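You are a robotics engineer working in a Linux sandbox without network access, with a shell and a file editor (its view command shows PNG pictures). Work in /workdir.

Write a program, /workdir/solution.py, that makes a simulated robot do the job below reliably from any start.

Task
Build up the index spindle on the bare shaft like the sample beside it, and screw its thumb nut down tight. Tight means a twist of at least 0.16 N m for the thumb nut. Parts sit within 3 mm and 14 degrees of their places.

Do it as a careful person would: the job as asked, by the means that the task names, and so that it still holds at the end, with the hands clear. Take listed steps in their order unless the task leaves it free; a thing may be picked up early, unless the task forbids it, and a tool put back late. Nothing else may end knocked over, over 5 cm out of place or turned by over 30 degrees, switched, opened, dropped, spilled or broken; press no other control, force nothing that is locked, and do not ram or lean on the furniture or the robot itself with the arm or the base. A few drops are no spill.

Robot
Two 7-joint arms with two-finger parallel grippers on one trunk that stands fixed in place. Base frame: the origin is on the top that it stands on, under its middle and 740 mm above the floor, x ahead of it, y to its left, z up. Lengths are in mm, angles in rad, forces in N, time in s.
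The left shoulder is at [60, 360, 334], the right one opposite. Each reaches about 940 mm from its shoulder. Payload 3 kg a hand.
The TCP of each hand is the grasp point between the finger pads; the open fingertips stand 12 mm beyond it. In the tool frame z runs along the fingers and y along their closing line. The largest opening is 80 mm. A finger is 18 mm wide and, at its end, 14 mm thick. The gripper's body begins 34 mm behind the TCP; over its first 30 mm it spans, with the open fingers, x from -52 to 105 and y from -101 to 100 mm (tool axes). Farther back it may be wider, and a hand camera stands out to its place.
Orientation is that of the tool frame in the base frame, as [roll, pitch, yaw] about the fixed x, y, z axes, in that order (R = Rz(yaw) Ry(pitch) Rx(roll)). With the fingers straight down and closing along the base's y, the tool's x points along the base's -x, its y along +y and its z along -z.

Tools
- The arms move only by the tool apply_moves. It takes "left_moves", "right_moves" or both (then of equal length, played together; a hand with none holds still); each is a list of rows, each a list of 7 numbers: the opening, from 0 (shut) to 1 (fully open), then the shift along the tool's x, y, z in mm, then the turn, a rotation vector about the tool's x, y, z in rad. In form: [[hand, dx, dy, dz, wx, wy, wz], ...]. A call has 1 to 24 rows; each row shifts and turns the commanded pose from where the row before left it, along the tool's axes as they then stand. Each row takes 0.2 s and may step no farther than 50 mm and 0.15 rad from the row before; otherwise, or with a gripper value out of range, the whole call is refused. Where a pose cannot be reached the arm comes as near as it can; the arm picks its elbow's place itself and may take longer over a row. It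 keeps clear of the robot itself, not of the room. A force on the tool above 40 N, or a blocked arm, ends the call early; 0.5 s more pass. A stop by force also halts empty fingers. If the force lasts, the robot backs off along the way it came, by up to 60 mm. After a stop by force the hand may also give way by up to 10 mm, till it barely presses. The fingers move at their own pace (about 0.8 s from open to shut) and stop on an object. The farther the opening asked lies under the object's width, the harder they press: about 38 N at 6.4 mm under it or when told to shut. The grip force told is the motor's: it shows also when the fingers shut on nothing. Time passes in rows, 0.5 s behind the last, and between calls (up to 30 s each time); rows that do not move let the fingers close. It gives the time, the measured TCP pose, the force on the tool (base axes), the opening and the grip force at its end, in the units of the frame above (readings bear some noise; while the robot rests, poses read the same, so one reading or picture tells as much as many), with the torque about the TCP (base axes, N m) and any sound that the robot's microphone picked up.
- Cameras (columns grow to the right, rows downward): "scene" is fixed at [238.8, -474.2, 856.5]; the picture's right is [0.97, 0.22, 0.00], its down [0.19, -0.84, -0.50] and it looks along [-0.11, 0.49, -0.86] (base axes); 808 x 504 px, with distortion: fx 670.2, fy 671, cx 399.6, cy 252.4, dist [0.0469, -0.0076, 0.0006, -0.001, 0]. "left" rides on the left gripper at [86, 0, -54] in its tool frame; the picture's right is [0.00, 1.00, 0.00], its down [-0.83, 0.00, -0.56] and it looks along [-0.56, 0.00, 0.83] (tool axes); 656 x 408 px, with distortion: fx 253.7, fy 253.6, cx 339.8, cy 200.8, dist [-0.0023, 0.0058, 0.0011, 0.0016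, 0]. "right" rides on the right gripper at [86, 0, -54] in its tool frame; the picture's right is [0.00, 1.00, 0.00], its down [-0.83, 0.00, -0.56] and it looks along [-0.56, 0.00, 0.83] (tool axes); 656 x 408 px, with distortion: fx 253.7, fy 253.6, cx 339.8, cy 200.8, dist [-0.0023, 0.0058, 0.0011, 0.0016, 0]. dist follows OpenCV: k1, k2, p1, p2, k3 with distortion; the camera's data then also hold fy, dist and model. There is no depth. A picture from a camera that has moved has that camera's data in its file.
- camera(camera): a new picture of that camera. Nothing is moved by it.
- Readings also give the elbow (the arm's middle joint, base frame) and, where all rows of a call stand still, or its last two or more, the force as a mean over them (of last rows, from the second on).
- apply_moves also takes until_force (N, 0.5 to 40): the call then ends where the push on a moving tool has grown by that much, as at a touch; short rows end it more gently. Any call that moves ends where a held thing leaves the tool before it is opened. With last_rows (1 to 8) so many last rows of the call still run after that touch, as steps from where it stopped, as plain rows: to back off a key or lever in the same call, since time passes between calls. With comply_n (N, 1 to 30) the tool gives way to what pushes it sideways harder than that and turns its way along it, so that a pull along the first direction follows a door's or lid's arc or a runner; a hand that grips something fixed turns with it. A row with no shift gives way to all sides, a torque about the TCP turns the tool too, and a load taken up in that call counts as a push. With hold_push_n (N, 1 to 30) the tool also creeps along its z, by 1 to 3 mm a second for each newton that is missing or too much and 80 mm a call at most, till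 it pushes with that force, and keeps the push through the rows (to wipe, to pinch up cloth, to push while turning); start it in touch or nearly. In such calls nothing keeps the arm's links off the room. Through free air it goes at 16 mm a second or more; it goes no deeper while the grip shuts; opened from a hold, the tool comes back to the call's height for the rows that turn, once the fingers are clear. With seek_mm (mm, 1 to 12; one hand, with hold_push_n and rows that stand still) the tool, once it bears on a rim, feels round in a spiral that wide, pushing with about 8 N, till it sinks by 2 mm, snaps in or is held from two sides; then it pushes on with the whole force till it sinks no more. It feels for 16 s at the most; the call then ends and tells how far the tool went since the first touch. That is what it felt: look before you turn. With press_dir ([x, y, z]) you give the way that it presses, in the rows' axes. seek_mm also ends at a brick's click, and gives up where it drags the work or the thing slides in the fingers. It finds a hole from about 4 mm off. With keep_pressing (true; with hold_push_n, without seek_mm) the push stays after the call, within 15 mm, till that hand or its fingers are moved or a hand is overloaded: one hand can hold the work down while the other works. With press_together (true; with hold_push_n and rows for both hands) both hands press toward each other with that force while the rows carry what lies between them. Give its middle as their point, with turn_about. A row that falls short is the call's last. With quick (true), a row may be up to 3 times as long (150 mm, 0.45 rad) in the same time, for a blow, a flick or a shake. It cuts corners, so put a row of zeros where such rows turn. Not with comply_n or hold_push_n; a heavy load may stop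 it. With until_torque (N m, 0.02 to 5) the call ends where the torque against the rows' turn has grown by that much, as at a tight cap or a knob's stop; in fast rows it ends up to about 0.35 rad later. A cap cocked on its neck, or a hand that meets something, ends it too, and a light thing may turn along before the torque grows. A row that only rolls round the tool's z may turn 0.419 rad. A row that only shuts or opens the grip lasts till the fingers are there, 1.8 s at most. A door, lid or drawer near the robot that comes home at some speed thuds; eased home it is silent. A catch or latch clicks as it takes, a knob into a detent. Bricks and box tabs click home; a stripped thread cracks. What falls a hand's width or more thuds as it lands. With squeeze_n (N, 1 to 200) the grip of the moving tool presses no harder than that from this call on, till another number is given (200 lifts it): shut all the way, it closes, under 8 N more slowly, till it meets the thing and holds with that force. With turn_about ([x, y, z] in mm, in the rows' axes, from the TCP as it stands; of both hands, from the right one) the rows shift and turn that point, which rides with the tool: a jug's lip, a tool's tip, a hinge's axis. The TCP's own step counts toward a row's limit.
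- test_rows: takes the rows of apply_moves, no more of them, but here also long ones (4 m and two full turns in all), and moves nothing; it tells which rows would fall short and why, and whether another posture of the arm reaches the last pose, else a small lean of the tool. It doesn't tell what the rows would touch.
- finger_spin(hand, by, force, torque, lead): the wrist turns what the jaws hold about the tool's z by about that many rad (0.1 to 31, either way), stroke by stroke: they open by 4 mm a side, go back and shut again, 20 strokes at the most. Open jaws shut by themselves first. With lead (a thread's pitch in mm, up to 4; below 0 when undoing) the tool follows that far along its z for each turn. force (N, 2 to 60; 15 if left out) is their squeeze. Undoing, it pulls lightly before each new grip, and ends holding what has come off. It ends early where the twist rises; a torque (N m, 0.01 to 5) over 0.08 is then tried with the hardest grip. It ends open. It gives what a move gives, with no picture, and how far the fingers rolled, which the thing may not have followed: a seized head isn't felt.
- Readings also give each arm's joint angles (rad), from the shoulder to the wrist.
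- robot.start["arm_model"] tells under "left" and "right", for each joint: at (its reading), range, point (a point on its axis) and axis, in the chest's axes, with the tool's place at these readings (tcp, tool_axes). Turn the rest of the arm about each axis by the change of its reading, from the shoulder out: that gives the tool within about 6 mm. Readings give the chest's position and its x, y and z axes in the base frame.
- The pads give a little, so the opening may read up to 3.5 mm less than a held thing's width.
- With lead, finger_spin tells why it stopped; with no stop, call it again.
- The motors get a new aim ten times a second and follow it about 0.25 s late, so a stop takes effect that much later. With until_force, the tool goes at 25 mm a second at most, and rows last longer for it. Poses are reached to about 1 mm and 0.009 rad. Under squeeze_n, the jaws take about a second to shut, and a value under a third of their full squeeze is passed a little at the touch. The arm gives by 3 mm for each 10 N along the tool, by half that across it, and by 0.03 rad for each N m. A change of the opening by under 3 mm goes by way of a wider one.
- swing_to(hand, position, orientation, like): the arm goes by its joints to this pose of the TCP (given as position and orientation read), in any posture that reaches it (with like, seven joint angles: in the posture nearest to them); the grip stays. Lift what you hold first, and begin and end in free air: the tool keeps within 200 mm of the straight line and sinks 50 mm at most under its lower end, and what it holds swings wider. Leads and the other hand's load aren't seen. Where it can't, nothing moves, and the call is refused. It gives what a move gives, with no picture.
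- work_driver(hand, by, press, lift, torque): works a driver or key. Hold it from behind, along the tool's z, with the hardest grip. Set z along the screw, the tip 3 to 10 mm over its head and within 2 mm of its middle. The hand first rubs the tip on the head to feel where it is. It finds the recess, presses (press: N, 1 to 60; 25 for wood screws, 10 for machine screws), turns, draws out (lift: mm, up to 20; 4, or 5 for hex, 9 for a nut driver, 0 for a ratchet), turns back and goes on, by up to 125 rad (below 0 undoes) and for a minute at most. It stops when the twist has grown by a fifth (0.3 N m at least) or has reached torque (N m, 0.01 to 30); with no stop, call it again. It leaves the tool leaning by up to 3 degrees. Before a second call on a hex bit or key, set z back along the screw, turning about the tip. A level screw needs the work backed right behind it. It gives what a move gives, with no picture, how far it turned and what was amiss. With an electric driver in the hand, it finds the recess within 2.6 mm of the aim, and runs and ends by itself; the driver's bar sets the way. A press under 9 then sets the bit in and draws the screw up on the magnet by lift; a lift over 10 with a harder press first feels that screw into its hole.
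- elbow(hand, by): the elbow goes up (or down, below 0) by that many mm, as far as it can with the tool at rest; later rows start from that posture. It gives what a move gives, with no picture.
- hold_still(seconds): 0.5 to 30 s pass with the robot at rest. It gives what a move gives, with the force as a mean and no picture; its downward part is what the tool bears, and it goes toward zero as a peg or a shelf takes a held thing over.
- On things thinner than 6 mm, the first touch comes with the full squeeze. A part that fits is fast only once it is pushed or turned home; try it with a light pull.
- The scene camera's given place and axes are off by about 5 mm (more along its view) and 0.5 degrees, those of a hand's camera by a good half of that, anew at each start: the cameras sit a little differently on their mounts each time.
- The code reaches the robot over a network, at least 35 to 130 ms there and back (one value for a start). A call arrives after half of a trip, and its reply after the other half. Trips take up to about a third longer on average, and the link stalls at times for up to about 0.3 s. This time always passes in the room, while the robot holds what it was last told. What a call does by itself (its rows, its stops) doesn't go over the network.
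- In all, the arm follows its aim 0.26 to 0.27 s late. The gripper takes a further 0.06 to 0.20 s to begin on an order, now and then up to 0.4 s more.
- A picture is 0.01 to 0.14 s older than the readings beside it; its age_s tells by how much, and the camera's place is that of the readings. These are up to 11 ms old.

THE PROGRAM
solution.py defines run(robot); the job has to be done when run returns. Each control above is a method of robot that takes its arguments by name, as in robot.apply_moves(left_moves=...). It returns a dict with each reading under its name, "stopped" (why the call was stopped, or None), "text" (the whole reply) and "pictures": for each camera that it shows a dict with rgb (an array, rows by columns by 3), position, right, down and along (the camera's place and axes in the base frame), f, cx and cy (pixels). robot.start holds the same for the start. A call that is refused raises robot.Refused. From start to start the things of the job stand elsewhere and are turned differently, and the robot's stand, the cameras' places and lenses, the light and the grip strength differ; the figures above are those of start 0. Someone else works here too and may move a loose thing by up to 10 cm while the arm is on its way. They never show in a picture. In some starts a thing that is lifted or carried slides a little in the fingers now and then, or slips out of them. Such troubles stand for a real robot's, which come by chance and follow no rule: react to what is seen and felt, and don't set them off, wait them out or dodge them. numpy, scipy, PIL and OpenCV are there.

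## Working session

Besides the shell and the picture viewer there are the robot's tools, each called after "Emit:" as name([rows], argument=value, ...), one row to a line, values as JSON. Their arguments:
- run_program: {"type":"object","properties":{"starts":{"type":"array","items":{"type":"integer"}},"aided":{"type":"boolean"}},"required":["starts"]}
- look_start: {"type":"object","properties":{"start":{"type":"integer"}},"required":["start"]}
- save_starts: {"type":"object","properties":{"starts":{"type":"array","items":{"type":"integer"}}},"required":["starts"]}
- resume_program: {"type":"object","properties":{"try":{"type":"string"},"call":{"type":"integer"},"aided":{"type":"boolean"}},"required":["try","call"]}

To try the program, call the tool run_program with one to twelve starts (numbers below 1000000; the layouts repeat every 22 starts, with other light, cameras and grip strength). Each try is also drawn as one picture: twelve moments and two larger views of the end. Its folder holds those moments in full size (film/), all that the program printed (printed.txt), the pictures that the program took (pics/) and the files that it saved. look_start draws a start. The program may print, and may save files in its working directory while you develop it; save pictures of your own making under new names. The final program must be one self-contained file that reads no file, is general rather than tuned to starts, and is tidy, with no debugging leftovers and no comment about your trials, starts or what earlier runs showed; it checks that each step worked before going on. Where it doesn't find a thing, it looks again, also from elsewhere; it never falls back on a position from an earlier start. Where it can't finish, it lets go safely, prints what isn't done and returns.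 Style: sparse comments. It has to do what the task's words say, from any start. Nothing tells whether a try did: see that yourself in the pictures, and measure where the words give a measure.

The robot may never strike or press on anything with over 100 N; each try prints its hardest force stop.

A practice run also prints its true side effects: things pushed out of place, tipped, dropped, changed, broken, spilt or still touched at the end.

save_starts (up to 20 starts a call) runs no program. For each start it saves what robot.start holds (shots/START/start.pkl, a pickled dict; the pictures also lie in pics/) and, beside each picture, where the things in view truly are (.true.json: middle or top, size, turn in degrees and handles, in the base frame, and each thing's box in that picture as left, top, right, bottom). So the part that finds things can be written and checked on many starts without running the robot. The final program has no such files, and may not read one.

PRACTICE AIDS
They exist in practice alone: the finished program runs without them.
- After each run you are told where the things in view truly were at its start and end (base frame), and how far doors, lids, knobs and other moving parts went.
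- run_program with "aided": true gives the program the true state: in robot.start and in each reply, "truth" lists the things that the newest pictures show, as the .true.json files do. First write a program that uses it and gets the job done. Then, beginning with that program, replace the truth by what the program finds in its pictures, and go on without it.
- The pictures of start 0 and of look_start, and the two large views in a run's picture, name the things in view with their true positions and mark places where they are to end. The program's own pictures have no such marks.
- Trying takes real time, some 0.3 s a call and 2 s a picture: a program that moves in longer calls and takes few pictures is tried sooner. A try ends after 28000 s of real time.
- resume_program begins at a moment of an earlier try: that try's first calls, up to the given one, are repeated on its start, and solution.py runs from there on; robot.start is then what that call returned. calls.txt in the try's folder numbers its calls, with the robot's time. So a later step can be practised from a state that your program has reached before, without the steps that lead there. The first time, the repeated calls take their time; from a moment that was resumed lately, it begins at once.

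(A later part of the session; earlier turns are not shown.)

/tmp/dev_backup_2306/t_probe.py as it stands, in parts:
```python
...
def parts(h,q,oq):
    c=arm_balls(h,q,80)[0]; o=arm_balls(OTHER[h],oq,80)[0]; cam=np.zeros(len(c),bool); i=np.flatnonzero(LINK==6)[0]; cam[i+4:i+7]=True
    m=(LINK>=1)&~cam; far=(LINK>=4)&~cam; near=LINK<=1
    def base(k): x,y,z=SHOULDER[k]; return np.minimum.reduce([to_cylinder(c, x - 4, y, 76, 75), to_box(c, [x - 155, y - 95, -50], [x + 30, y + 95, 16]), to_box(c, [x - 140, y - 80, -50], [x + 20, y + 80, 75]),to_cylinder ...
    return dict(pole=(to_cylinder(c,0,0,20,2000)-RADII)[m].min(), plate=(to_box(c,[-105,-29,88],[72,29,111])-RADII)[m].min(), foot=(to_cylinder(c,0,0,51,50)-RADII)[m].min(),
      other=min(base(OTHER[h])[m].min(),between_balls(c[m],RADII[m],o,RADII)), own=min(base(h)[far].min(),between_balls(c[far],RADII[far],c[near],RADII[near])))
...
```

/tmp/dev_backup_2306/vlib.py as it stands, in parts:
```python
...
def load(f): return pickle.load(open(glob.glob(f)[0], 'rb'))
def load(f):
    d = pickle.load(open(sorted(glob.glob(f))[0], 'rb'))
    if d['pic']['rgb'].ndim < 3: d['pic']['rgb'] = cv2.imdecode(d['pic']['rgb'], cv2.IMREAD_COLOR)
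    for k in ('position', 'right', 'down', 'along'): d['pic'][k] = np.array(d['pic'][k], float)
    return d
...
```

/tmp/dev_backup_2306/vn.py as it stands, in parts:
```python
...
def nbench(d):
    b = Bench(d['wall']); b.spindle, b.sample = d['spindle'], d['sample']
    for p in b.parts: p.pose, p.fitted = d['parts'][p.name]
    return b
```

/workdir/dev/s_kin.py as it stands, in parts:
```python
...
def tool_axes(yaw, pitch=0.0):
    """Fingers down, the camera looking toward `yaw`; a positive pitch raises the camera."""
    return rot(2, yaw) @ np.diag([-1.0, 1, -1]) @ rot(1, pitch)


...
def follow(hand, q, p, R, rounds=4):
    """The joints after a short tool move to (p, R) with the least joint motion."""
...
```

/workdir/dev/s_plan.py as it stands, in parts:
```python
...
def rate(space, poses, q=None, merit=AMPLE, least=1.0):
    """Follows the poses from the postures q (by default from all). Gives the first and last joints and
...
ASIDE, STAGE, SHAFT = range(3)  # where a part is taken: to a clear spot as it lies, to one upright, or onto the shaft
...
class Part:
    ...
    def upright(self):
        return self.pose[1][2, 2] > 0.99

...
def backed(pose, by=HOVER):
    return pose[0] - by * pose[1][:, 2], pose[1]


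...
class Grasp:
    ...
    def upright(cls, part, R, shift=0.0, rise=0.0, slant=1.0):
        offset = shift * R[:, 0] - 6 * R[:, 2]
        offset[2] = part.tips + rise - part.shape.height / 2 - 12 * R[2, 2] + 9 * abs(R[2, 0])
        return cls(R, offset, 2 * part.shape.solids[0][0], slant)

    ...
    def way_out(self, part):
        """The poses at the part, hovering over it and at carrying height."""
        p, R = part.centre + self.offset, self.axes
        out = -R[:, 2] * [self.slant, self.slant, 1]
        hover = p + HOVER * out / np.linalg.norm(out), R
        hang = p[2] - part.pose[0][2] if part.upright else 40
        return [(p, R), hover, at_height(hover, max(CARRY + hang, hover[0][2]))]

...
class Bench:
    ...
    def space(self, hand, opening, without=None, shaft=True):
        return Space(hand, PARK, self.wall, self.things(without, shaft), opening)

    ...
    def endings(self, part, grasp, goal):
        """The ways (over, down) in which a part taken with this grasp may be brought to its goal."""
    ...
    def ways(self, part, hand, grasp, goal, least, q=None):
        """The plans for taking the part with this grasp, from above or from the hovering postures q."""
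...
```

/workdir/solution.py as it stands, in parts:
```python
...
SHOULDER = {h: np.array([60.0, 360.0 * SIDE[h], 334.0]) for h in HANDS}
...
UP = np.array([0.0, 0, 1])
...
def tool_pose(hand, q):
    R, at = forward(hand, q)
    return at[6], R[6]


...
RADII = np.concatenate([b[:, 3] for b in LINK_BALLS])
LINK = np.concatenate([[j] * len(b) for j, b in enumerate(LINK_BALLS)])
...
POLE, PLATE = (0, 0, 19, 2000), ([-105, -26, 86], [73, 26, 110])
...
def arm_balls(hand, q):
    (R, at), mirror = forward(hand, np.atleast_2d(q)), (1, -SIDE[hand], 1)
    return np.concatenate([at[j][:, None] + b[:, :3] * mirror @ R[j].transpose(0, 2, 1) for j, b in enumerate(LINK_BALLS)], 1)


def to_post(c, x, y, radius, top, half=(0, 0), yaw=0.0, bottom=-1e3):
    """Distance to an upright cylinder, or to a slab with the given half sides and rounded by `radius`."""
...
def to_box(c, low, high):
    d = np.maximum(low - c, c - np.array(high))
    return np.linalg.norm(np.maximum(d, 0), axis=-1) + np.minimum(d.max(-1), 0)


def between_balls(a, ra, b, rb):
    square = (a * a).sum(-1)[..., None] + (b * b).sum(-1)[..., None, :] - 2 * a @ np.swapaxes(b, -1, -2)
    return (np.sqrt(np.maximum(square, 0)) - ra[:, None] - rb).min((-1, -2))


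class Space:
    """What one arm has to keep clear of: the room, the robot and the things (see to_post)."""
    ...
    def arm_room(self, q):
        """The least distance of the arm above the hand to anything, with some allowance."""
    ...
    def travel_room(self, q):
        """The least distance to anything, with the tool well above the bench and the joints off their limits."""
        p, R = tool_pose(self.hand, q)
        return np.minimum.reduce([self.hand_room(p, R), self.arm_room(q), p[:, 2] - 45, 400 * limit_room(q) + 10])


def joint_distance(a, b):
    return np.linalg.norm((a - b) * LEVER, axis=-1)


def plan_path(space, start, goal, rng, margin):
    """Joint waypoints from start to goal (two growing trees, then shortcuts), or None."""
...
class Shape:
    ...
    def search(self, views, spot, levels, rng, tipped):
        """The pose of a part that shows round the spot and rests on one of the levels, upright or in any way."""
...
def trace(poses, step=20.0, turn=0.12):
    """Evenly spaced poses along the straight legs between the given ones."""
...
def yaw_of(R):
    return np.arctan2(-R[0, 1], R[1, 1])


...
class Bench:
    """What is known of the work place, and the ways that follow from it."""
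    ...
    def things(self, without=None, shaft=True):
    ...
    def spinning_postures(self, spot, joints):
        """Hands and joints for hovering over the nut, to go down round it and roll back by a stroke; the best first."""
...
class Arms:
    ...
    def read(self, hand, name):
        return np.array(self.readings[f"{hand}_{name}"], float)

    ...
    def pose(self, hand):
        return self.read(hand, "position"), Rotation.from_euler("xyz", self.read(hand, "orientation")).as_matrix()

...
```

```bash
cd /workdir/dev && cat s_kin.py
```

```text
"""Builds the index spindle like its sample and tightens the thumb nut."""
from contextlib import suppress
from dataclasses import dataclass, replace
from functools import cached_property, partial
from itertools import permutations, product

import cv2
import numpy as np
from scipy import ndimage
from scipy.optimize import least_squares
from scipy.spatial.transform import Rotation

# ---------------------------------------------------------------- arm model

HANDS = ("left", "right")
OTHER = {"left": "right", "right": "left"}
SIDE = {"left": 1.0, "right": -1.0}
SHOULDER = {h: np.array([60.0, 360.0 * SIDE[h], 334.0]) for h in HANDS}
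SIGN = {"left": np.array([-1.0, 1, -1, 1, -1, 1, -1]), "right": np.ones(7)}
Q_LO = np.array([-2.862, -1.728, -2.862, 0.105, -2.862, -0.576, -3.648])
Q_HI = np.array([2.862, 1.728, 2.862, 3.037, 2.862, 3.124, 2.077])
LEVER = np.array([500.0, 550, 400, 500, 220, 240, 110])
UPPER = np.array([82.5, 0, 316])
FORE = np.array([-82.5, 0, 384])
WRIST_OFFSET, TOOL_LENGTH = 88.0, 207.0
CAMERA_AT, CAMERA_ALONG = np.array([86.0, 0, -54]), np.array([-0.56, 0, 0.83])
UP = np.array([0.0, 0, 1])
PARK = np.array([-1.57, 0.1, 0, 1.75, 0, 1.6, 0])


def rot(axis, angle):
    c, s = np.cos(angle), np.sin(angle)
    i, j = (axis + 1) % 3, (axis + 2) % 3
    R = np.zeros(np.shape(angle) + (3, 3))
    R[..., axis, axis] = 1
    R[..., i, i] = R[..., j, j] = c
    R[..., i, j], R[..., j, i] = -s, s
    return R


def wrap(angle):
    return (angle + np.pi) % (2 * np.pi) - np.pi


def rotvec(R):
    return Rotation.from_matrix(R).as_rotvec()


def turned(vector):
    return Rotation.from_rotvec(vector).as_matrix()


def compose(a, b):
    return a[0] + a[1] @ b[0], a[1] @ b[1]


def relative(a, b):
    """The pose b in the frame of the pose a."""
    return a[1].T @ (b[0] - a[0]), a[1].T @ b[1]


def tool_axes(yaw, pitch=0.0):
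    """Fingers down, the camera looking toward `yaw`; a positive pitch raises the camera."""
    return rot(2, yaw) @ np.diag([-1.0, 1, -1]) @ rot(1, pitch)


def forward(hand, q):
    """Axes and origins of the links; the last of each is the tool's."""
    a = np.asarray(q, float) * SIGN[hand]
    R = [rot(2, a[..., 0])]
    for j in range(1, 7):
        R.append(R[-1] @ rot(1 if j % 2 else 2, a[..., j]))
    shoulder = np.broadcast_to(SHOULDER[hand], a.shape[:-1] + (3,))
    elbow = shoulder + R[2] @ UPPER
    wrist = elbow + R[3] @ FORE
    flange = wrist - WRIST_OFFSET * R[5][..., 0]
    return R, [shoulder, shoulder, elbow, elbow, wrist, flange, flange + TOOL_LENGTH * R[6][..., 2]]


def tool_pose(hand, q):
    R, at = forward(hand, q)
    return at[6], R[6]


def limit_room(q):
    return np.minimum(q - Q_LO, Q_HI - q).min(-1)


def postures(hand, p, R, step=0.05):
    """All joint solutions for a tool pose, sampled along the last joint."""
    q7 = np.arange(Q_LO[6], Q_HI[6], step) * SIGN[hand][6]
    R6 = R @ rot(2, -q7)
    wrist = p - TOOL_LENGTH * R[:, 2] + WRIST_OFFSET * R6[:, :, 0]
    v = np.einsum("nji,nj->ni", R6, SHOULDER[hand] - wrist)
    a, b = np.linalg.norm(UPPER), np.linalg.norm(FORE)
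    c = (a * a + b * b - (v * v).sum(1)) / (2 * a * b)
    q4 = np.pi + np.arcsin(UPPER[0] / a) - np.arcsin(FORE[0] / b) - np.arccos(np.clip(c, -1, 1))
    u = -FORE - rot(1, -q4) @ UPPER
    sine = -v[:, 1] / u[:, 0]
    real = (abs(c) < 1) & (abs(sine) < 1)
    first = np.arcsin(np.clip(sine, -1, 1))
    middle, found = (Q_LO + Q_HI) / 2, []
    for q5 in (first, np.pi - first):
        q6 = np.arctan2(u[:, 0] * np.cos(q5), u[:, 2]) - np.arctan2(v[:, 0], v[:, 2])
        R3 = R6 @ rot(1, -q6) @ rot(2, -q5) @ rot(1, -q4)
        for s in (1, -1):
            q1 = np.arctan2(s * R3[:, 1, 2], s * R3[:, 0, 2])
            q2 = s * np.arccos(np.clip(R3[:, 2, 2], -1, 1))
            q3 = np.arctan2(s * R3[:, 2, 1], -s * R3[:, 2, 0])
            q = wrap(np.stack([q1, q2, q3, q4, q5, q6, q7], 1) * SIGN[hand] - middle) + middle
            found.append(q[real & (limit_room(q) > 0)])
    return np.concatenate(found)


def follow(hand, q, p, R, rounds=4):
    """The joints after a short tool move to (p, R) with the least joint motion."""
    q = np.array(q, float)
    for _ in range(rounds):
        axes, at = forward(hand, q)
        w = np.stack([axes[j][..., 1 if j % 2 else 2] * SIGN[hand][j] for j in range(7)], -2)
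        pivots = np.stack([at[j] for j in (0, 0, 0, 2, 4, 4, 5)], -2)
        J = np.concatenate([np.cross(w, at[6][..., None, :] - pivots) / 300, w], -1)
        spin = 0.5 * np.cross(np.swapaxes(axes[6], -1, -2), np.swapaxes(R, -1, -2)).sum(-2)
        error = np.concatenate([(p - at[6]) / 300, spin], -1)
        gram = np.swapaxes(J, -1, -2) @ J + 1e-4 * np.eye(6)
        q = q + (J @ np.linalg.solve(gram, error[..., None]))[..., 0]
    return q


# ---------------------------------------------------------------- clearance and paths

def ball_row(a, b, n, radius):
    return [[*c, radius] for c in np.linspace(a, b, n)]


LINK_BALLS = [np.array(b, float) for b in (
    [[0, -75, 0, 56], [0, -45, -70, 56], [0, 0, 0, 58]],
    [[0, 75, 0, 56], [0, 45, 70, 56]] + ball_row([0, 0, 120], [0, 0, 240], 3, 58),
    ball_row([0, -57, 0], [0, 57, 0], 3, 57) + [[-50, 35, -45, 57]],
    [[-50, -35, 45, 57]] + ball_row([-82.5, 0, 90], [-82.5, 0, 180], 3, 57),
    [[0, 40, -160, 45], [0, 72, -115, 35], [0, 85, -65, 34], [0, 78, 0, 53], [0, 15, 0, 52]],
    [[0, 0, -35, 50], [45, 0, -15, 50], [88, -8, 0, 50], [0, 0, 25, 48]],
    [[0, 0, -135, 46], [45, -45, -135, 26], [45, 45, -135, 26], [-36, 0, -62, 22], [92, 0, -64, 20], [0, 0, -8, 30]]
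    + ball_row([0, -72, -65], [0, 72, -65], 5, 34))]
RADII = np.concatenate([b[:, 3] for b in LINK_BALLS])
LINK = np.concatenate([[j] * len(b) for j, b in enumerate(LINK_BALLS)])
HAND_BODY = np.array(
    [[0, 0, -150, 46], [45, -45, -135, 26], [45, 45, -135, 26], [0, 0, -100, 32], [92, 0, -64, 19]]
    + [[28 * np.cos(a), 28 * np.sin(a), -125, 17] for a in np.arange(8) * np.pi / 4]
    + ball_row([36, 0, -93], [70, 0, -77], 4, 8) + ball_row([0, -72, -84], [0, 72, -84], 7, 24)
    + [b for x in (-12, 12) for b in ball_row([x, -95, -40], [x, 95, -40], 17, 6)]
    + [b for z in (-52, -69, -86) for b in ball_row([0, -84, z], [0, 84, z], 11, 18.5)]
    + [[-45, y, z, 9] for y in (-10, 10) for z in (-52, -64, -76)])
FINGER = np.array([[x, y, z, 6.5] for x in (-3.5, 3.5) for y, z in ((7, 6), (7, -3), (13, -14), (20, -26))])
POLE, PLATE = (0, 0, 19, 2000), ([-105, -26, 86], [73, 26, 110])
FEET = [(0, 0, 51, 47), (0, 0, 47, 66), (0, 0, 33, 90)] + [post for x, y, _ in SHOULDER.values() for post in (
    (x, y, 102, 151, (0, 0), 0, 33), (x, y, 76, 140), (x, y, 66, 334), (x - 62, y, 0, 16, (93, 95)), (x - 60, y, 0, 75, (80, 80)))]


def hand_balls(opening):
    finger = FINGER + [0, opening / 2, 0, 0]
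    return np.vstack([HAND_BODY, finger, finger * [1, -1, 1, 1]])


def arm_balls(hand, q):
    (R, at), mirror = forward(hand, np.atleast_2d(q)), (1, -SIDE[hand], 1)
    return np.concatenate([at[j][:, None] + b[:, :3] * mirror @ R[j].transpose(0, 2, 1) for j, b in enumerate(LINK_BALLS)], 1)


def to_post(c, x, y, radius, top, half=(0, 0), yaw=0.0, bottom=-1e3):
    """Distance to an upright cylinder, or to a slab with the given half sides and rounded by `radius`."""
    across = c[..., :2] - (x, y)
    if any(half):
        across = np.maximum(abs(across @ rot(2, yaw)[:2, :2]) - half, 0)
    side, above = np.hypot(across[..., 0], across[..., 1]) - radius, np.maximum(c[..., 2] - top, bottom - c[..., 2])
    return np.hypot(np.maximum(side, 0), np.maximum(above, 0)) + np.minimum(np.maximum(side, above), 0)


def to_box(c, low, high):
    d = np.maximum(low - c, c - np.array(high))
    return np.linalg.norm(np.maximum(d, 0), axis=-1) + np.minimum(d.max(-1), 0)


def between_balls(a, ra, b, rb):
    square = (a * a).sum(-1)[..., None] + (b * b).sum(-1)[..., None, :] - 2 * a @ np.swapaxes(b, -1, -2)
    return (np.sqrt(np.maximum(square, 0)) - ra[:, None] - rb).min((-1, -2))


class Space:
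    """What one arm has to keep clear of: the room, the robot and the things (see to_post)."""

    def __init__(self, hand, other_q, wall, things, opening):
        self.hand, self.wall, self.things, self.balls = hand, wall, things, hand_balls(opening)
        other = arm_balls(OTHER[hand], other_q)[0]
        near = abs(other[:, 1]) < 560
        self.other, self.other_radii = other[near], RADII[near]

    def cell(self, c):
        """Distance to the wall, the robot's post and the room's far sides."""
        return np.minimum.reduce([self.wall - c[..., 0], c[..., 0] + 400, 1030 - abs(c[..., 1]), to_post(c, *POLE),
                                  np.maximum(540 - abs(c[..., 1]), c[..., 2] - 330), to_box(c, *PLATE)])

    def hand_room(self, p, R):
        c = p[..., None, :] + self.balls[:, :3] @ np.swapaxes(R, -1, -2)
        floor = c[..., 2] + 99 * (np.arange(len(self.balls)) >= len(HAND_BODY))
        d = np.minimum.reduce([self.cell(c), floor] + [to_post(c, *post) for post in FEET + self.things])
        return (d - self.balls[:, 3]).min(-1)

    def arm_room(self, q):
        """The least distance of the arm above the hand to anything, with some allowance."""
        c = arm_balls(self.hand, q)
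        upper, near, far = (LINK >= 1) & (LINK <= 5), LINK <= 1, LINK >= 4
        above = c[..., 2] - np.where(far, 0, 100)
        low = far & (c[..., 2] - RADII < 150) & upper
        if low.any():
            above[low] = np.minimum.reduce([above[low]] + [to_post(c[low], *post) for post in FEET + self.things])
        columns = [to_post(c[:, far], x, y, 58, z) for x, y, z in SHOULDER.values()]
        return np.minimum.reduce([
            (np.minimum(self.cell(c[:, upper]), above[:, upper]) - RADII[upper]).min(1) - 8,
            (np.minimum(*columns) - RADII[far]).min(1) - 4,
            between_balls(c[:, far], RADII[far], c[:, near], RADII[near]),
            between_balls(c[:, LINK >= 2], RADII[LINK >= 2], self.other, self.other_radii) - 13])

    def travel_room(self, q):
        """The least distance to anything, with the tool well above the bench and the joints off their limits."""
        p, R = tool_pose(self.hand, q)
        return np.minimum.reduce([self.hand_room(p, R), self.arm_room(q), p[:, 2] - 45, 400 * limit_room(q) + 10])


def joint_distance(a, b):
    return np.linalg.norm((a - b) * LEVER, axis=-1)


def plan_path(space, start, goal, rng, margin):
    """Joint waypoints from start to goal (two growing trees, then shortcuts), or None."""
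    ends = np.array([start, goal])
    at_ends = space.travel_room(ends) - 2

    def free_part(a, b):
        q = np.linspace(a, b, int(joint_distance(a, b) / 14) + 2)[1:]
        need = np.minimum(margin, (at_ends + 0.06 * joint_distance(q[:, None], ends)).min(1))
        bad = np.flatnonzero(space.travel_room(q) < need)
        return (b, True) if not len(bad) else (q[bad[0] - 3] if bad[0] >= 5 else None, False)

    def sample():
        kind, end = rng.random(), ends[rng.integers(2)]
        if kind < 0.3:
            lean, bend = rng.uniform([-1.05, 2.4], [-0.75, 2.7])  # folded back, so that it can pass the wall
            return np.array([rng.uniform(-1.2, 1.2), lean, 0, bend, 0, np.pi - lean - bend, end[6] / 2])
        if kind < 0.65:
            p = rng.uniform([100, -350, 150], [380, 350, 520])
            q = postures(space.hand, p, tool_axes(rng.uniform(-np.pi, np.pi)), 0.15)
            if len(q):
                return q[np.argmin(joint_distance(q, end) + rng.uniform(0, 900, len(q)))]
        q = start + rng.random() * (goal - start) + rng.normal(size=7) * rng.uniform(0.1, 0.8)
        return np.clip(q, Q_LO + 0.05, Q_HI - 0.05)

    def grow(tree, target):
        nearest = min(tree, key=lambda branch: joint_distance(branch[-1], target))
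        q, arrived = free_part(nearest[-1], target)
        if q is not None:
            tree.append(nearest + [q])
        return q, arrived

    if free_part(start, goal)[1]:
        return [start, goal]
    trees = [[start]], [[goal]]
    for n in range(400):
        q, _ = grow(trees[n % 2], sample())
        if q is not None and grow(trees[1 - n % 2], q)[1]:
            path = trees[0][-1] + trees[1][-1][-2::-1]
            break
    else:
        return None
    for _ in range(40):
        if len(path) < 3:
            break
        i, j = sorted(rng.choice(len(path) - 1, 2, replace=False))
        a, b = (path[k] + rng.random() * (path[k + 1] - path[k]) for k in (i, j))
        if free_part(a, b)[1]:
            path = path[:i + 1] + [a, b] + path[j + 1:]
    short = [path.pop(0)]
    while path:
        k = next((k for k in range(len(path) - 1, 0, -1) if free_part(short[-1], path[k])[1]), 0)
        short.append(path[k])
        path = path[k + 1:]
    return short
```

```bash
cd /workdir/dev && cat t_path.py; cat t_mc2.py; cat > t_sw.py <<'EOF'
import pickle, sys
exec(open('/workdir/solution.py').read().split('# ================= dev logging')[0])
np.set_printoptions(suppress=True, precision=2, linewidth=200)
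d=pickle.load(open('/workdir/runs/035_start68/p034_nut_inspect.pkl','rb'))
e=pickle.load(open('/workdir/runs/035_start68/p035_nut_inspect.pkl','rb'))
st=d['st']; q0=np.array(st['right_joint angles']); ql=np.array(st['left_joint angles'])
print(q0, ql, e['st']['right_joint angles'])
b=Bench(d['wall']); b.spindle,b.sample=d['spindle'],d['sample']
for p in b.parts: p.pose,p.fitted=d['parts'][p.name]
opts=b.spinning_postures((*b.spindle[:2],0)+(b.parts[-1].pose[0][2]+15)*UP,{'right':q0,'left':ql})
for h,q in opts[:3]: print(h,q,tool_pose(h,q)[0],yaw_of(tool_pose(h,q)[1]))
h,g=opts[0]
sp=Space(h,ql,b.wall,b.things(),42)
qs=np.linspace(q0,g,25)
print(sp.travel_room(qs)); print(sp.arm_room(qs)); 
for q in qs[::2]: p,R=tool_pose(h,q); print(p,R[:,2],yaw_of(R))
for s in range(6):
    path=plan_path(sp,q0,g,np.random.default_rng(s),22); print(len(path)); 
    stops=[q for a,c in zip(path,path[1:]) for q in np.linspace(a,c,int(joint_distance(a,c)/500)+2)[1:]]
    print(len(stops),stops[0],tool_pose(h,stops[0])[0])
EOF
OMP_NUM_THREADS=1 python t_sw.py
```

```text
from vn import *
fs=sorted(glob.glob('../runs/025*/p*approach.pkl')+glob.glob('../runs/025*/p*inspect.pkl')); rng=np.random.default_rng(1)
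fs=['../runs/025_start6/p033_flag_inspect.pkl']*5+list(rng.choice(fs,35,replace=False)); out=[]
for f in fs:
    d=pickle.load(open(f,'rb')); b=nbench(d); h=d['cam']; q=np.array(d['st'][h+'_joint angles'])
    sp=Space(h,PARK,b.wall,b.things(),40.)
    t=time.time(); p=plan_path(sp,q,PARK,rng); out.append((p and len(p), round(time.time()-t,1)))
print(out)
from t_mc import *
for s, k, pose in pickle.load(open('/tmp/mc%s.pkl' % sys.argv[1], 'rb')):
    b = layout(s) or layout(s + 22); p = b.parts[k]
    for q in b.parts[:k]: q.pose = q.seated(b.spindle)
    p.pose = pose; t = time.time(); plan = b.plan(p, {h: PARK.copy() for h in HANDS}); c = pose[0]
    print(s, 'by', b.spindle[1], show(p, plan, t), 'r_arm %.0f' % np.hypot(c[0] - 60, abs(c[1]) - 360), 'hand options', len(b.tight_grasps(p)) // 2, plan and 'bite %.1f' % plan.grasp.bite(p), flush=True)
[ 0.52 -0.07  0.84  2.67  0.12  0.52  1.16] [-1.38  0.1  -0.2   1.75  0.02  1.59 -0.01] [-0.358, 0.475, 1.609, 2.609, -0.78, 0.71, 0.935]
right [-0.43  0.46  1.69  2.61 -0.72  0.73  1.86] [154.49  49.65 169.53] -2.4155567861982643e-16
right [-0.43  0.46  1.69  2.61 -0.72  0.73  1.33] [154.49  49.65 169.53] 0.5235987755982984
right [-0.43  0.46  1.69  2.61 -0.72  0.73 -1.29] [154.49  49.65 169.53] 3.1415926535897927
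[-24.73 -23.18 -21.59 -19.97 -18.31 -16.59 -14.81 -12.97 -11.04  -9.03  -6.91  -5.25  -4.31  -3.49  -2.85  -2.38  -2.13  -2.    -1.11   2.79   8.29  14.81  22.23  30.54  39.29]
[-24.73 -23.18 -21.59 -19.97 -18.31 -16.59 -14.81 -12.97 -11.04  -9.03  -6.91  -4.68  -2.34   0.15   2.77   5.56   8.51  11.64  14.97  18.48  22.21  26.15  30.31  34.69  39.29]
[155.27  50.35 156.85] [ 0.    0.01 -1.  ] 0.10422159954332275
[152.81  43.42 143.74] [-0.01 -0.03 -1.  ] 0.09857143291896799
[149.78  37.34 133.08] [-0.02 -0.07 -1.  ] 0.09429712338399124
[146.44  32.39 124.98] [-0.03 -0.1  -0.99] 0.09098439438517779
[143.09  28.78 119.48] [-0.03 -0.13 -0.99] 0.08807261782914771
[140.06  26.66 116.61] [-0.04 -0.14 -0.99] 0.08489160657090439
[137.67  26.09 116.39] [-0.05 -0.14 -0.99] 0.08071146057152709
[136.28  27.06 118.79] [-0.05 -0.14 -0.99] 0.07480031773199082
[136.21  29.5  123.81] [-0.05 -0.13 -0.99] 0.06648236569509569
[137.75  33.25 131.41] [-0.04 -0.11 -0.99] 0.05518812330320029
[141.18  38.07 141.57] [-0.03 -0.08 -1.  ] 0.04049093175909811
[146.71  43.66 154.28] [-0.02 -0.04 -1.  ] 0.022127003329853255
[154.49  49.65 169.53] [ 0. -0. -1.] -2.4155567861982643e-16
4
4 [ 0.14  0.09  1.15  2.64 -0.21  0.65  1.32] [164.59  13.6  120.5 ]
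3
2 [-0.09  0.24  1.39  2.6  -0.38  0.67  1.59] [146.07  40.72 132.71]
4
4 [ 0.14  0.1   1.13  2.64 -0.22  0.65  1.39] [170.7   12.8  119.04]
6
5 [ 0.09  0.12  1.16  2.64 -0.23  0.63  1.42] [172.71  15.39 118.04]
5
4 [-0.05  0.27  1.35  2.6  -0.41  0.66  1.6 ] [142.57  40.21 127.16]
5
4 [ 0.15  0.09  1.11  2.65 -0.17  0.59  1.39] [171.54  17.51 119.07]
```

View /workdir/runs/035_start68/film.png

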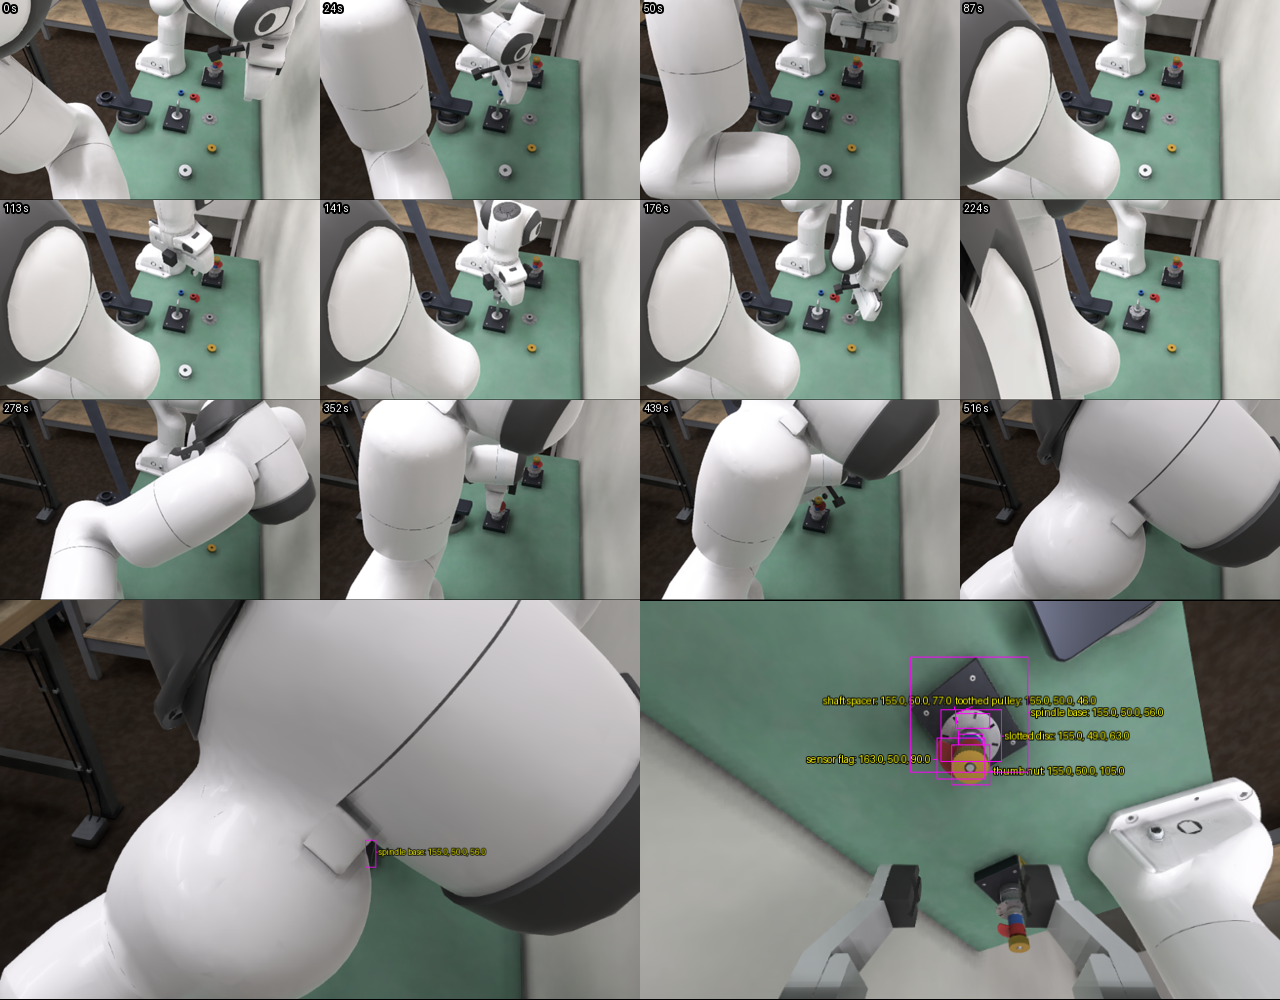

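```bash
cd /workdir/dev && cat > t_sw2.py <<'EOF'
import pickle, sys, glob, re
exec(open('/workdir/solution.py').read().split('# ================= dev logging')[0])
np.set_printoptions(suppress=True, precision=2, linewidth=200)
def parts(hand,q,wall=446):
    c=arm_balls(hand,q)[0]; up=(LINK>=1)&(LINK<=5); near,far=LINK<=1,LINK>=4
    out={'pole':to_post(c,*POLE)-RADII,'wall':wall-c[:,0]-RADII,'plate':to_box(c,*PLATE)-RADII}
    r={k:(round(v[up].min(),1),int(LINK[up][v[up].argmin()])) for k,v in out.items()}
    r['self']=round(float(between_balls(c[None,far],RADII[far],c[None,near],RADII[near])[0]),1)
    r['col']=round(float((np.minimum(*[to_post(c[far], x, y, 58, z) for x, y, z in SHOULDER.values()])-RADII[far]).min()),1)
    return r
for f in sorted(glob.glob('/workdir/runs/035_start*/trace.txt')):
    L=[l for l in open(f) if ' roll ' in l]
    if not L: continue
    hand=re.search(r'spin (\w+)',open(f.replace('trace','printed')).read()).group(1)
    for l in (L[0],L[-1]):
        q=np.array(eval(re.search(r'yaw \S+ (\[.*?\])',l).group(1))); print(f[-17:-10],hand,q,parts(hand,q))
EOF
OMP_NUM_THREADS=1 python t_sw2.py
```

```text
start50 right [ 0.24  0.37  1.06  2.47 -0.62  0.57  1.81] {'pole': (np.float64(26.6), 4), 'wall': (np.float64(146.9), 2), 'plate': (np.float64(166.5), 4), 'self': 152.2, 'col': 117.3}
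start50 right [ 0.36  0.33  0.94  2.48 -0.53  0.52 -0.58] {'pole': (np.float64(21.6), 4), 'wall': (np.float64(161.0), 2), 'plate': (np.float64(159.6), 4), 'self': 155.7, 'col': 163.7}
start66 right [ 2.01 -0.06 -0.73  2.82 -0.11  0.37  1.4 ] {'pole': (np.float64(26.0), 4), 'wall': (np.float64(239.1), 5), 'plate': (np.float64(159.0), 5), 'self': 128.0, 'col': 171.7}
start66 right [ 0.72 -0.03  0.61  2.81  0.04  0.35  0.45] {'pole': (np.float64(9.1), 4), 'wall': (np.float64(243.5), 5), 'plate': (np.float64(154.7), 5), 'self': 117.1, 'col': 176.9}
start67 left [ 2.19 -0.07 -0.92  2.81 -0.16  0.38 -0.68] {'pole': (np.float64(28.3), 4), 'wall': (np.float64(237.3), 2), 'plate': (np.float64(160.5), 5), 'self': 124.5, 'col': 172.5}
start67 left [ 0.73 -0.03  0.59  2.81  0.04  0.35  0.25] {'pole': (np.float64(11.0), 4), 'wall': (np.float64(239.9), 5), 'plate': (np.float64(156.3), 5), 'self': 117.8, 'col': 176.9}
start68 right [ 0.01  0.26  1.23  2.64 -0.54  0.48  1.74] {'pole': (np.float64(34.9), 4), 'wall': (np.float64(169.8), 2), 'plate': (np.float64(159.4), 5), 'self': 117.0, 'col': 168.1}
start68 right [ 0.52  0.11  0.78  2.67 -0.2   0.39  1.39] {'pole': (np.float64(6.6), 4), 'wall': (np.float64(222.4), 2), 'plate': (np.float64(156.2), 5), 'self': 132.4, 'col': 165.0}
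start70 right [ 0.25  0.38  1.04  2.47 -0.64  0.57  1.82] {'pole': (np.float64(30.0), 4), 'wall': (np.float64(144.1), 2), 'plate': (np.float64(162.4), 4), 'self': 151.9, 'col': 120.6}
start70 right [ 0.82  0.22  0.51  2.5  -0.25  0.46  1.5 ] {'pole': (np.float64(4.5), 4), 'wall': (np.float64(208.6), 2), 'plate': (np.float64(155.0), 4), 'self': 174.4, 'col': 118.8}
start72 right [ 0.24  0.38  1.06  2.47 -0.63  0.57  1.81] {'pole': (np.float64(26.7), 4), 'wall': (np.float64(144.4), 2), 'plate': (np.float64(164.8), 4), 'self': 151.9, 'col': 116.7}
start72 right [ 0.75  0.22  0.58  2.5  -0.25  0.48  1.31] {'pole': (np.float64(5.0), 4), 'wall': (np.float64(205.3), 2), 'plate': (np.float64(158.9), 4), 'self': 172.2, 'col': 115.8}
start73 right [ 2.01 -0.06 -0.72  2.81 -0.12  0.38  1.4 ] {'pole': (np.float64(22.8), 4), 'wall': (np.float64(242.6), 5), 'plate': (np.float64(159.8), 5), 'self': 129.5, 'col': 174.0}
start73 right [ 0.71 -0.02  0.61  2.82  0.03  0.34  0.85] {'pole': (np.float64(13.3), 4), 'wall': (np.float64(241.5), 5), 'plate': (np.float64(150.8), 5), 'self': 114.5, 'col': 173.3}
start74 left [ 2.17 -0.07 -0.89  2.82 -0.13  0.37 -0.7 ] {'pole': (np.float64(26.7), 4), 'wall': (np.float64(238.3), 2), 'plate': (np.float64(158.1), 5), 'self': 123.3, 'col': 171.3}
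start74 left [ 0.75 -0.03  0.57  2.82  0.05  0.34 -0.44] {'pole': (np.float64(12.5), 4), 'wall': (np.float64(239.8), 5), 'plate': (np.float64(154.5), 5), 'self': 116.7, 'col': 173.7}
start75 right [ 2.02 -0.07 -0.74  2.81 -0.12  0.39  1.4 ] {'pole': (np.float64(24.7), 4), 'wall': (np.float64(238.8), 5), 'plate': (np.float64(162.7), 5), 'self': 129.5, 'col': 174.3}
start75 right [ 0.77 -0.04  0.56  2.82  0.06  0.36 -0.61] {'pole': (np.float64(10.2), 4), 'wall': (np.float64(242.4), 5), 'plate': (np.float64(154.7), 5), 'self': 117.4, 'col': 174.0}
start76 right [ 0.24  0.38  1.05  2.47 -0.63  0.57  1.81] {'pole': (np.float64(30.0), 4), 'wall': (np.float64(143.8), 2), 'plate': (np.float64(164.0), 4), 'self': 152.1, 'col': 120.2}
start76 right [ 0.74  0.22  0.59  2.5  -0.28  0.47  1.31] {'pole': (np.float64(4.7), 4), 'wall': (np.float64(204.8), 2), 'plate': (np.float64(158.4), 4), 'self': 170.7, 'col': 113.8}
```

```bash
cd /workdir/runs && for d in 033_start55 033_start57 033_start58 030_start46 030_start47 035_start70 035_start66; do echo $d; grep " roll " $d/trace.txt 2>/dev/null | sed -n '1p;2p;3p;8p;$p' | cut -c1-150; done
```

```text
033_start55
410.0   roll True [155.    0.4 121.1] yaw -2.10 [2.49, -0.16, -1.27, 2.81, -0.38, 0.4, -0.53] [-5.4 -4.5  0.6] [-0.04, 0.17, 0.01] 26.7 9.8
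418.8   roll True [154.4   0.7 119.3] yaw -2.10 [2.4, -0.11, -1.15, 2.81, -0.28, 0.39, -0.59] [-3.7  4.  -0.3] [-0.02, -0.01, -0.02] 27.8 10.0
428.0   roll True [154.9  -0.3 119.9] yaw -2.10 [2.38, -0.1, -1.13, 2.81, -0.25, 0.39, -0.61] [-5.3 -2.2 -0.1] [-0.07, 0.07, -0.01] 26.8 10.8
474.9   roll True [154.3  -0.  116.9] yaw -2.10 [1.52, -0.04, -0.21, 2.82, -0.02, 0.37, -0.77] [-4.3  1.5  0.3] [0.05, -0.02, 0.02] 27.8 10.0
547.8   roll False [154.1   0.4 112.8] yaw -1.75 [0.83, -0.03, 0.49, 2.82, 0.04, 0.35, -0.47] [ 0.7 -1.4 -0.7] [-0.02, -0.03, 0.0] 27.5 11.0
033_start57
651.0   roll True [154.8  -0.1 119.3] yaw -2.10 [2.51, -0.14, -1.28, 2.8, -0.35, 0.4, -0.54] [0.2 3.2 4.6] [0.03, 0.02, -0.04] 27.7 12.2
659.4   roll True [155.1   0.3 118.6] yaw -2.10 [2.49, -0.12, -1.25, 2.81, -0.31, 0.39, -0.57] [ 1.8 -0.2 -0.6] [-0.02, -0.04, -0.05] 27.1 11.3
667.4   roll True [155.    0.6 118. ] yaw -2.10 [2.48, -0.12, -1.24, 2.81, -0.3, 0.39, -0.58] [4.6 2.  1.5] [-0.02, 0.0, 0.03] 27.6 11.2
709.5   roll True [154.7   0.  115.7] yaw -2.10 [1.64, -0.04, -0.33, 2.82, -0.04, 0.36, -0.75] [ 2.4 -0.5  2. ] [-0.02, -0.01, -0.04] 27.7 11.7
775.2   roll False [154.7   0.1 111.3] yaw -1.76 [0.84, -0.02, 0.48, 2.82, 0.03, 0.35, -0.47] [ 0.5 -1.   0.8] [0.02, -0.02, -0.05] 27.2 10.0
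033_start58
030_start46
030_start47
035_start70
349.5   roll True [154.8  99.8 118.2] yaw 0.00 [0.25, 0.38, 1.04, 2.47, -0.64, 0.57, 1.82] [1.  1.6 0.2] [0.0, -0.03, -0.03] 26.8 11.2
357.1   roll True [154.7 100.  117.2] yaw -0.00 [0.3, 0.35, 1.0, 2.48, -0.59, 0.55, 1.79] [ 0.3  4.1 -0.5] [0.0, 0.0, 0.02] 27.8 10.8
364.9   roll True [154.9 100.  116.5] yaw -0.00 [0.35, 0.33, 0.95, 2.48, -0.55, 0.53, 1.76] [-0.3  1.1  0.6] [-0.03, -0.03, 0.01] 27.2 10.3
402.9   roll True [155.6 100.1 114.5] yaw -0.00 [0.58, 0.26, 0.74, 2.49, -0.39, 0.49, 1.65] [ 1.1 -3.   0.3] [0.01, 0.01, 0.0] 27.7 10.8
464.6   roll False [155.5 100.  112.5] yaw 0.05 [0.82, 0.22, 0.51, 2.5, -0.25, 0.46, 1.5] [-0.2 -0.1  0.3] [0.01, 0.01, 0.0] 27.3 10.2
035_start66
415.8   roll True [155.   -0.  118.8] yaw -0.00 [2.01, -0.06, -0.73, 2.82, -0.11, 0.37, 1.4] [-0.5  4.5  0.8] [0.01, 0.0, 0.0] 27.8 11.3
423.8   roll True [155.    0.4 118.6] yaw -0.01 [1.87, -0.05, -0.58, 2.81, -0.08, 0.37, 1.38] [ 0.4 -0.1  0.3] [-0.01, 0.01, -0.04] 27.2 10.5
431.7   roll True [154.7   0.3 117.9] yaw -0.00 [1.76, -0.05, -0.46, 2.82, -0.07, 0.37, 1.36] [ 0.1  1.7 -0.3] [-0.03, -0.02, -0.05] 27.5 10.7
470.1   roll True [155.1   0.3 114.9] yaw -0.00 [1.01, -0.03, 0.31, 2.82, 0.02, 0.36, 1.31] [ 0.2  0.3 -0.3] [0.0, 0.01, -0.02] 27.6 10.6
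531.7   roll False [155.1   0.1 112.1] yaw 0.83 [0.72, -0.03, 0.61, 2.81, 0.04, 0.35, 0.45] [1.3 0.9 0.7] [-0.06, -0.03, -0.03] 27.3 11.1
```

```bash
cd /workdir/dev && cat vn.py && cat > t_ro.py <<'EOF'
from vn import *
np.set_printoptions(suppress=True, precision=2, linewidth=200)
for n in range(20,28):
    f=glob.glob('../runs/035_start67/p%03d_*'%n)[0]; d=pickle.load(open(f,'rb')); b=nbench(d); h=d['cam']; st=d['st']
    q=np.array(st[h+'_joint angles']); R=Rotation.from_euler('xyz',st[h+'_orientation']).as_matrix(); part=b.parts[0]
    yaw=np.radians(round(np.degrees(yaw_of(R))/10)*10); g=Grasp.upright(part,tool_axes(yaw,0))
    sp=b.space(h,g.opening,part); at,hover,up=g.way_out(part)
    first,last,merit=rate(sp,[hover,at,hover,up],q[None],least=-50)
    out=[]
    for over,down in b.endings(part,g,SHAFT):
        _,j,t=rate(sp,[up,over],last,merit,-50); _,j2,t2=rate(b.space(h,g.opening,part,shaft=False),[over,down,backed(down)],j,t,-50); out.append((t,t2))
    w=list(b.ways(part,h,g,SHAFT,1)); w=max(w,key=lambda w:w.merit) if w else None
    print(n,h,round(np.degrees(yaw)),q,'merit',merit,out,'| plan',w and (round(w.merit),w.joints, follow(h,follow(h,follow(h,w.joints,0.6*up[0]+0.4*hover[0],hover[1]),0.3*up[0]+0.7*hover[0],hover[1]),*hover)))
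EOF
OMP_NUM_THREADS=1 python t_ro.py
```

```text
# helpers for the new pickles (runs >= 019)
import sys, time
from vlib import *
for f_ in ('s_kin', 's_see', 's_plan', 's_arm', 's_eye'): exec(open(f_ + '.py').read())
def nview(f, mount=None):
    d = load(f); h = d['cam']; st = d['st']
    tool = np.array(st[h + '_position'], float), Rotation.from_euler('xyz', st[h + '_orientation']).as_matrix()
    return View(d['pic'], mount or Mount(*d['mount']), tool, st[h + '_grip_width']), d
def overlay(v, shape, pose, size=300, half=None, text=''):
    at, R = pose; px, _, vis = (x[0] for x in shape.outline(v, at[None], R[None])); vis = vis > 0; c = (px.max(0) + px.min(0)) / 2; h = half or .7 * np.ptp(px, axis=0).max(); k = size / 2 / h
    im = crop(np.clip(v.rgb * (.6 + .4 * v.free[..., None]) * 1.3, 0, 255).astype(np.uint8), c, h, k)[:size, :size].copy()
    for p in px[vis]: cv2.circle(im, tuple(np.round((p - c + h) * k * 16).astype(int).tolist()), 14, (255, 0, 255), -1, cv2.LINE_AA, 4)
    cv2.putText(im, text, (3, 14), 0, .45, (255, 255, 0), 1)
    return im
PARTS = {p.name.split()[-1]: p for p in stack(spindle_parts())}
def nbench(d):
    b = Bench(d['wall']); b.spindle, b.sample = d['spindle'], d['sample']
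    for p in b.parts: p.pose, p.fitted = d['parts'][p.name]
    return b
20 left -30 [-0.71  0.92  1.35  2.77 -1.49  0.89  1.43] merit [0.09] [(array([0.09]), array([-0.17]))] | plan (18, array([-0.99,  0.75,  1.77,  2.84, -1.09,  0.85,  1.23]), array([-0.61,  0.61,  1.3 ,  2.79, -1.32,  0.6 ,  1.38]))
21 left -60 [-0.72  0.95  1.36  2.77 -1.51  0.92  0.92] merit [-1.58] [(array([-1.58]), array([-2.43]))] | plan (18, array([-0.98,  0.78,  1.76,  2.84, -1.12,  0.88,  0.72]), array([-0.63,  0.65,  1.31,  2.78, -1.35,  0.65,  0.87]))
22 left -80 [-0.72  0.93  1.36  2.77 -1.5   0.9   0.56] merit [-0.71] [(array([-0.71]), array([-1.41]))] | plan (18, array([-1.  ,  0.73,  1.78,  2.84, -1.08,  0.83,  0.35]), array([-0.59,  0.57,  1.29,  2.79, -1.3 ,  0.57,  0.5 ]))
23 left -100 [-0.68  0.81  1.34  2.78 -1.44  0.79  0.21] merit [6.65] [(array([6.65]), array([6.65]))] | plan (18, array([-0.99,  0.75,  1.77,  2.84, -1.09,  0.85,  0.01]), array([-0.6 ,  0.6 ,  1.3 ,  2.79, -1.32,  0.6 ,  0.16]))
24 left -120 [-0.71  0.9   1.36  2.78 -1.49  0.88 -0.14] merit [0.76] [(array([0.76]), array([0.33]))] | plan (18, array([-1.  ,  0.73,  1.78,  2.84, -1.08,  0.84, -0.35]), array([-0.59,  0.58,  1.29,  2.79, -1.3 ,  0.57, -0.2 ]))
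25 left 170 [-0.68  0.81  1.34  2.77 -1.44  0.8  -1.37] merit [6.45] [(array([6.45]), array([6.45]))] | plan (17, array([-0.99,  0.76,  1.76,  2.84, -1.1 ,  0.86, -1.56]), array([-0.61,  0.62,  1.3 ,  2.79, -1.33,  0.62, -1.41]))
26 left 150 [-0.71  0.94  1.36  2.77 -1.5   0.91 -1.7 ] merit [-1.06] [(array([-1.06]), array([-1.98]))] | plan (18, array([-0.99,  0.74,  1.77,  2.84, -1.09,  0.85, -1.91]), array([-0.6 ,  0.59,  1.29,  2.79, -1.31,  0.59, -1.76]))
27 left -10 [-0.4   0.31  1.15  2.83 -1.01  0.33  1.54] merit [8.02] [(array([8.02]), array([8.02]))] | plan (17, array([-0.98,  0.77,  1.76,  2.84, -1.11,  0.87,  1.59]), array([-0.62,  0.64,  1.31,  2.79, -1.34,  0.63,  1.74]))
```

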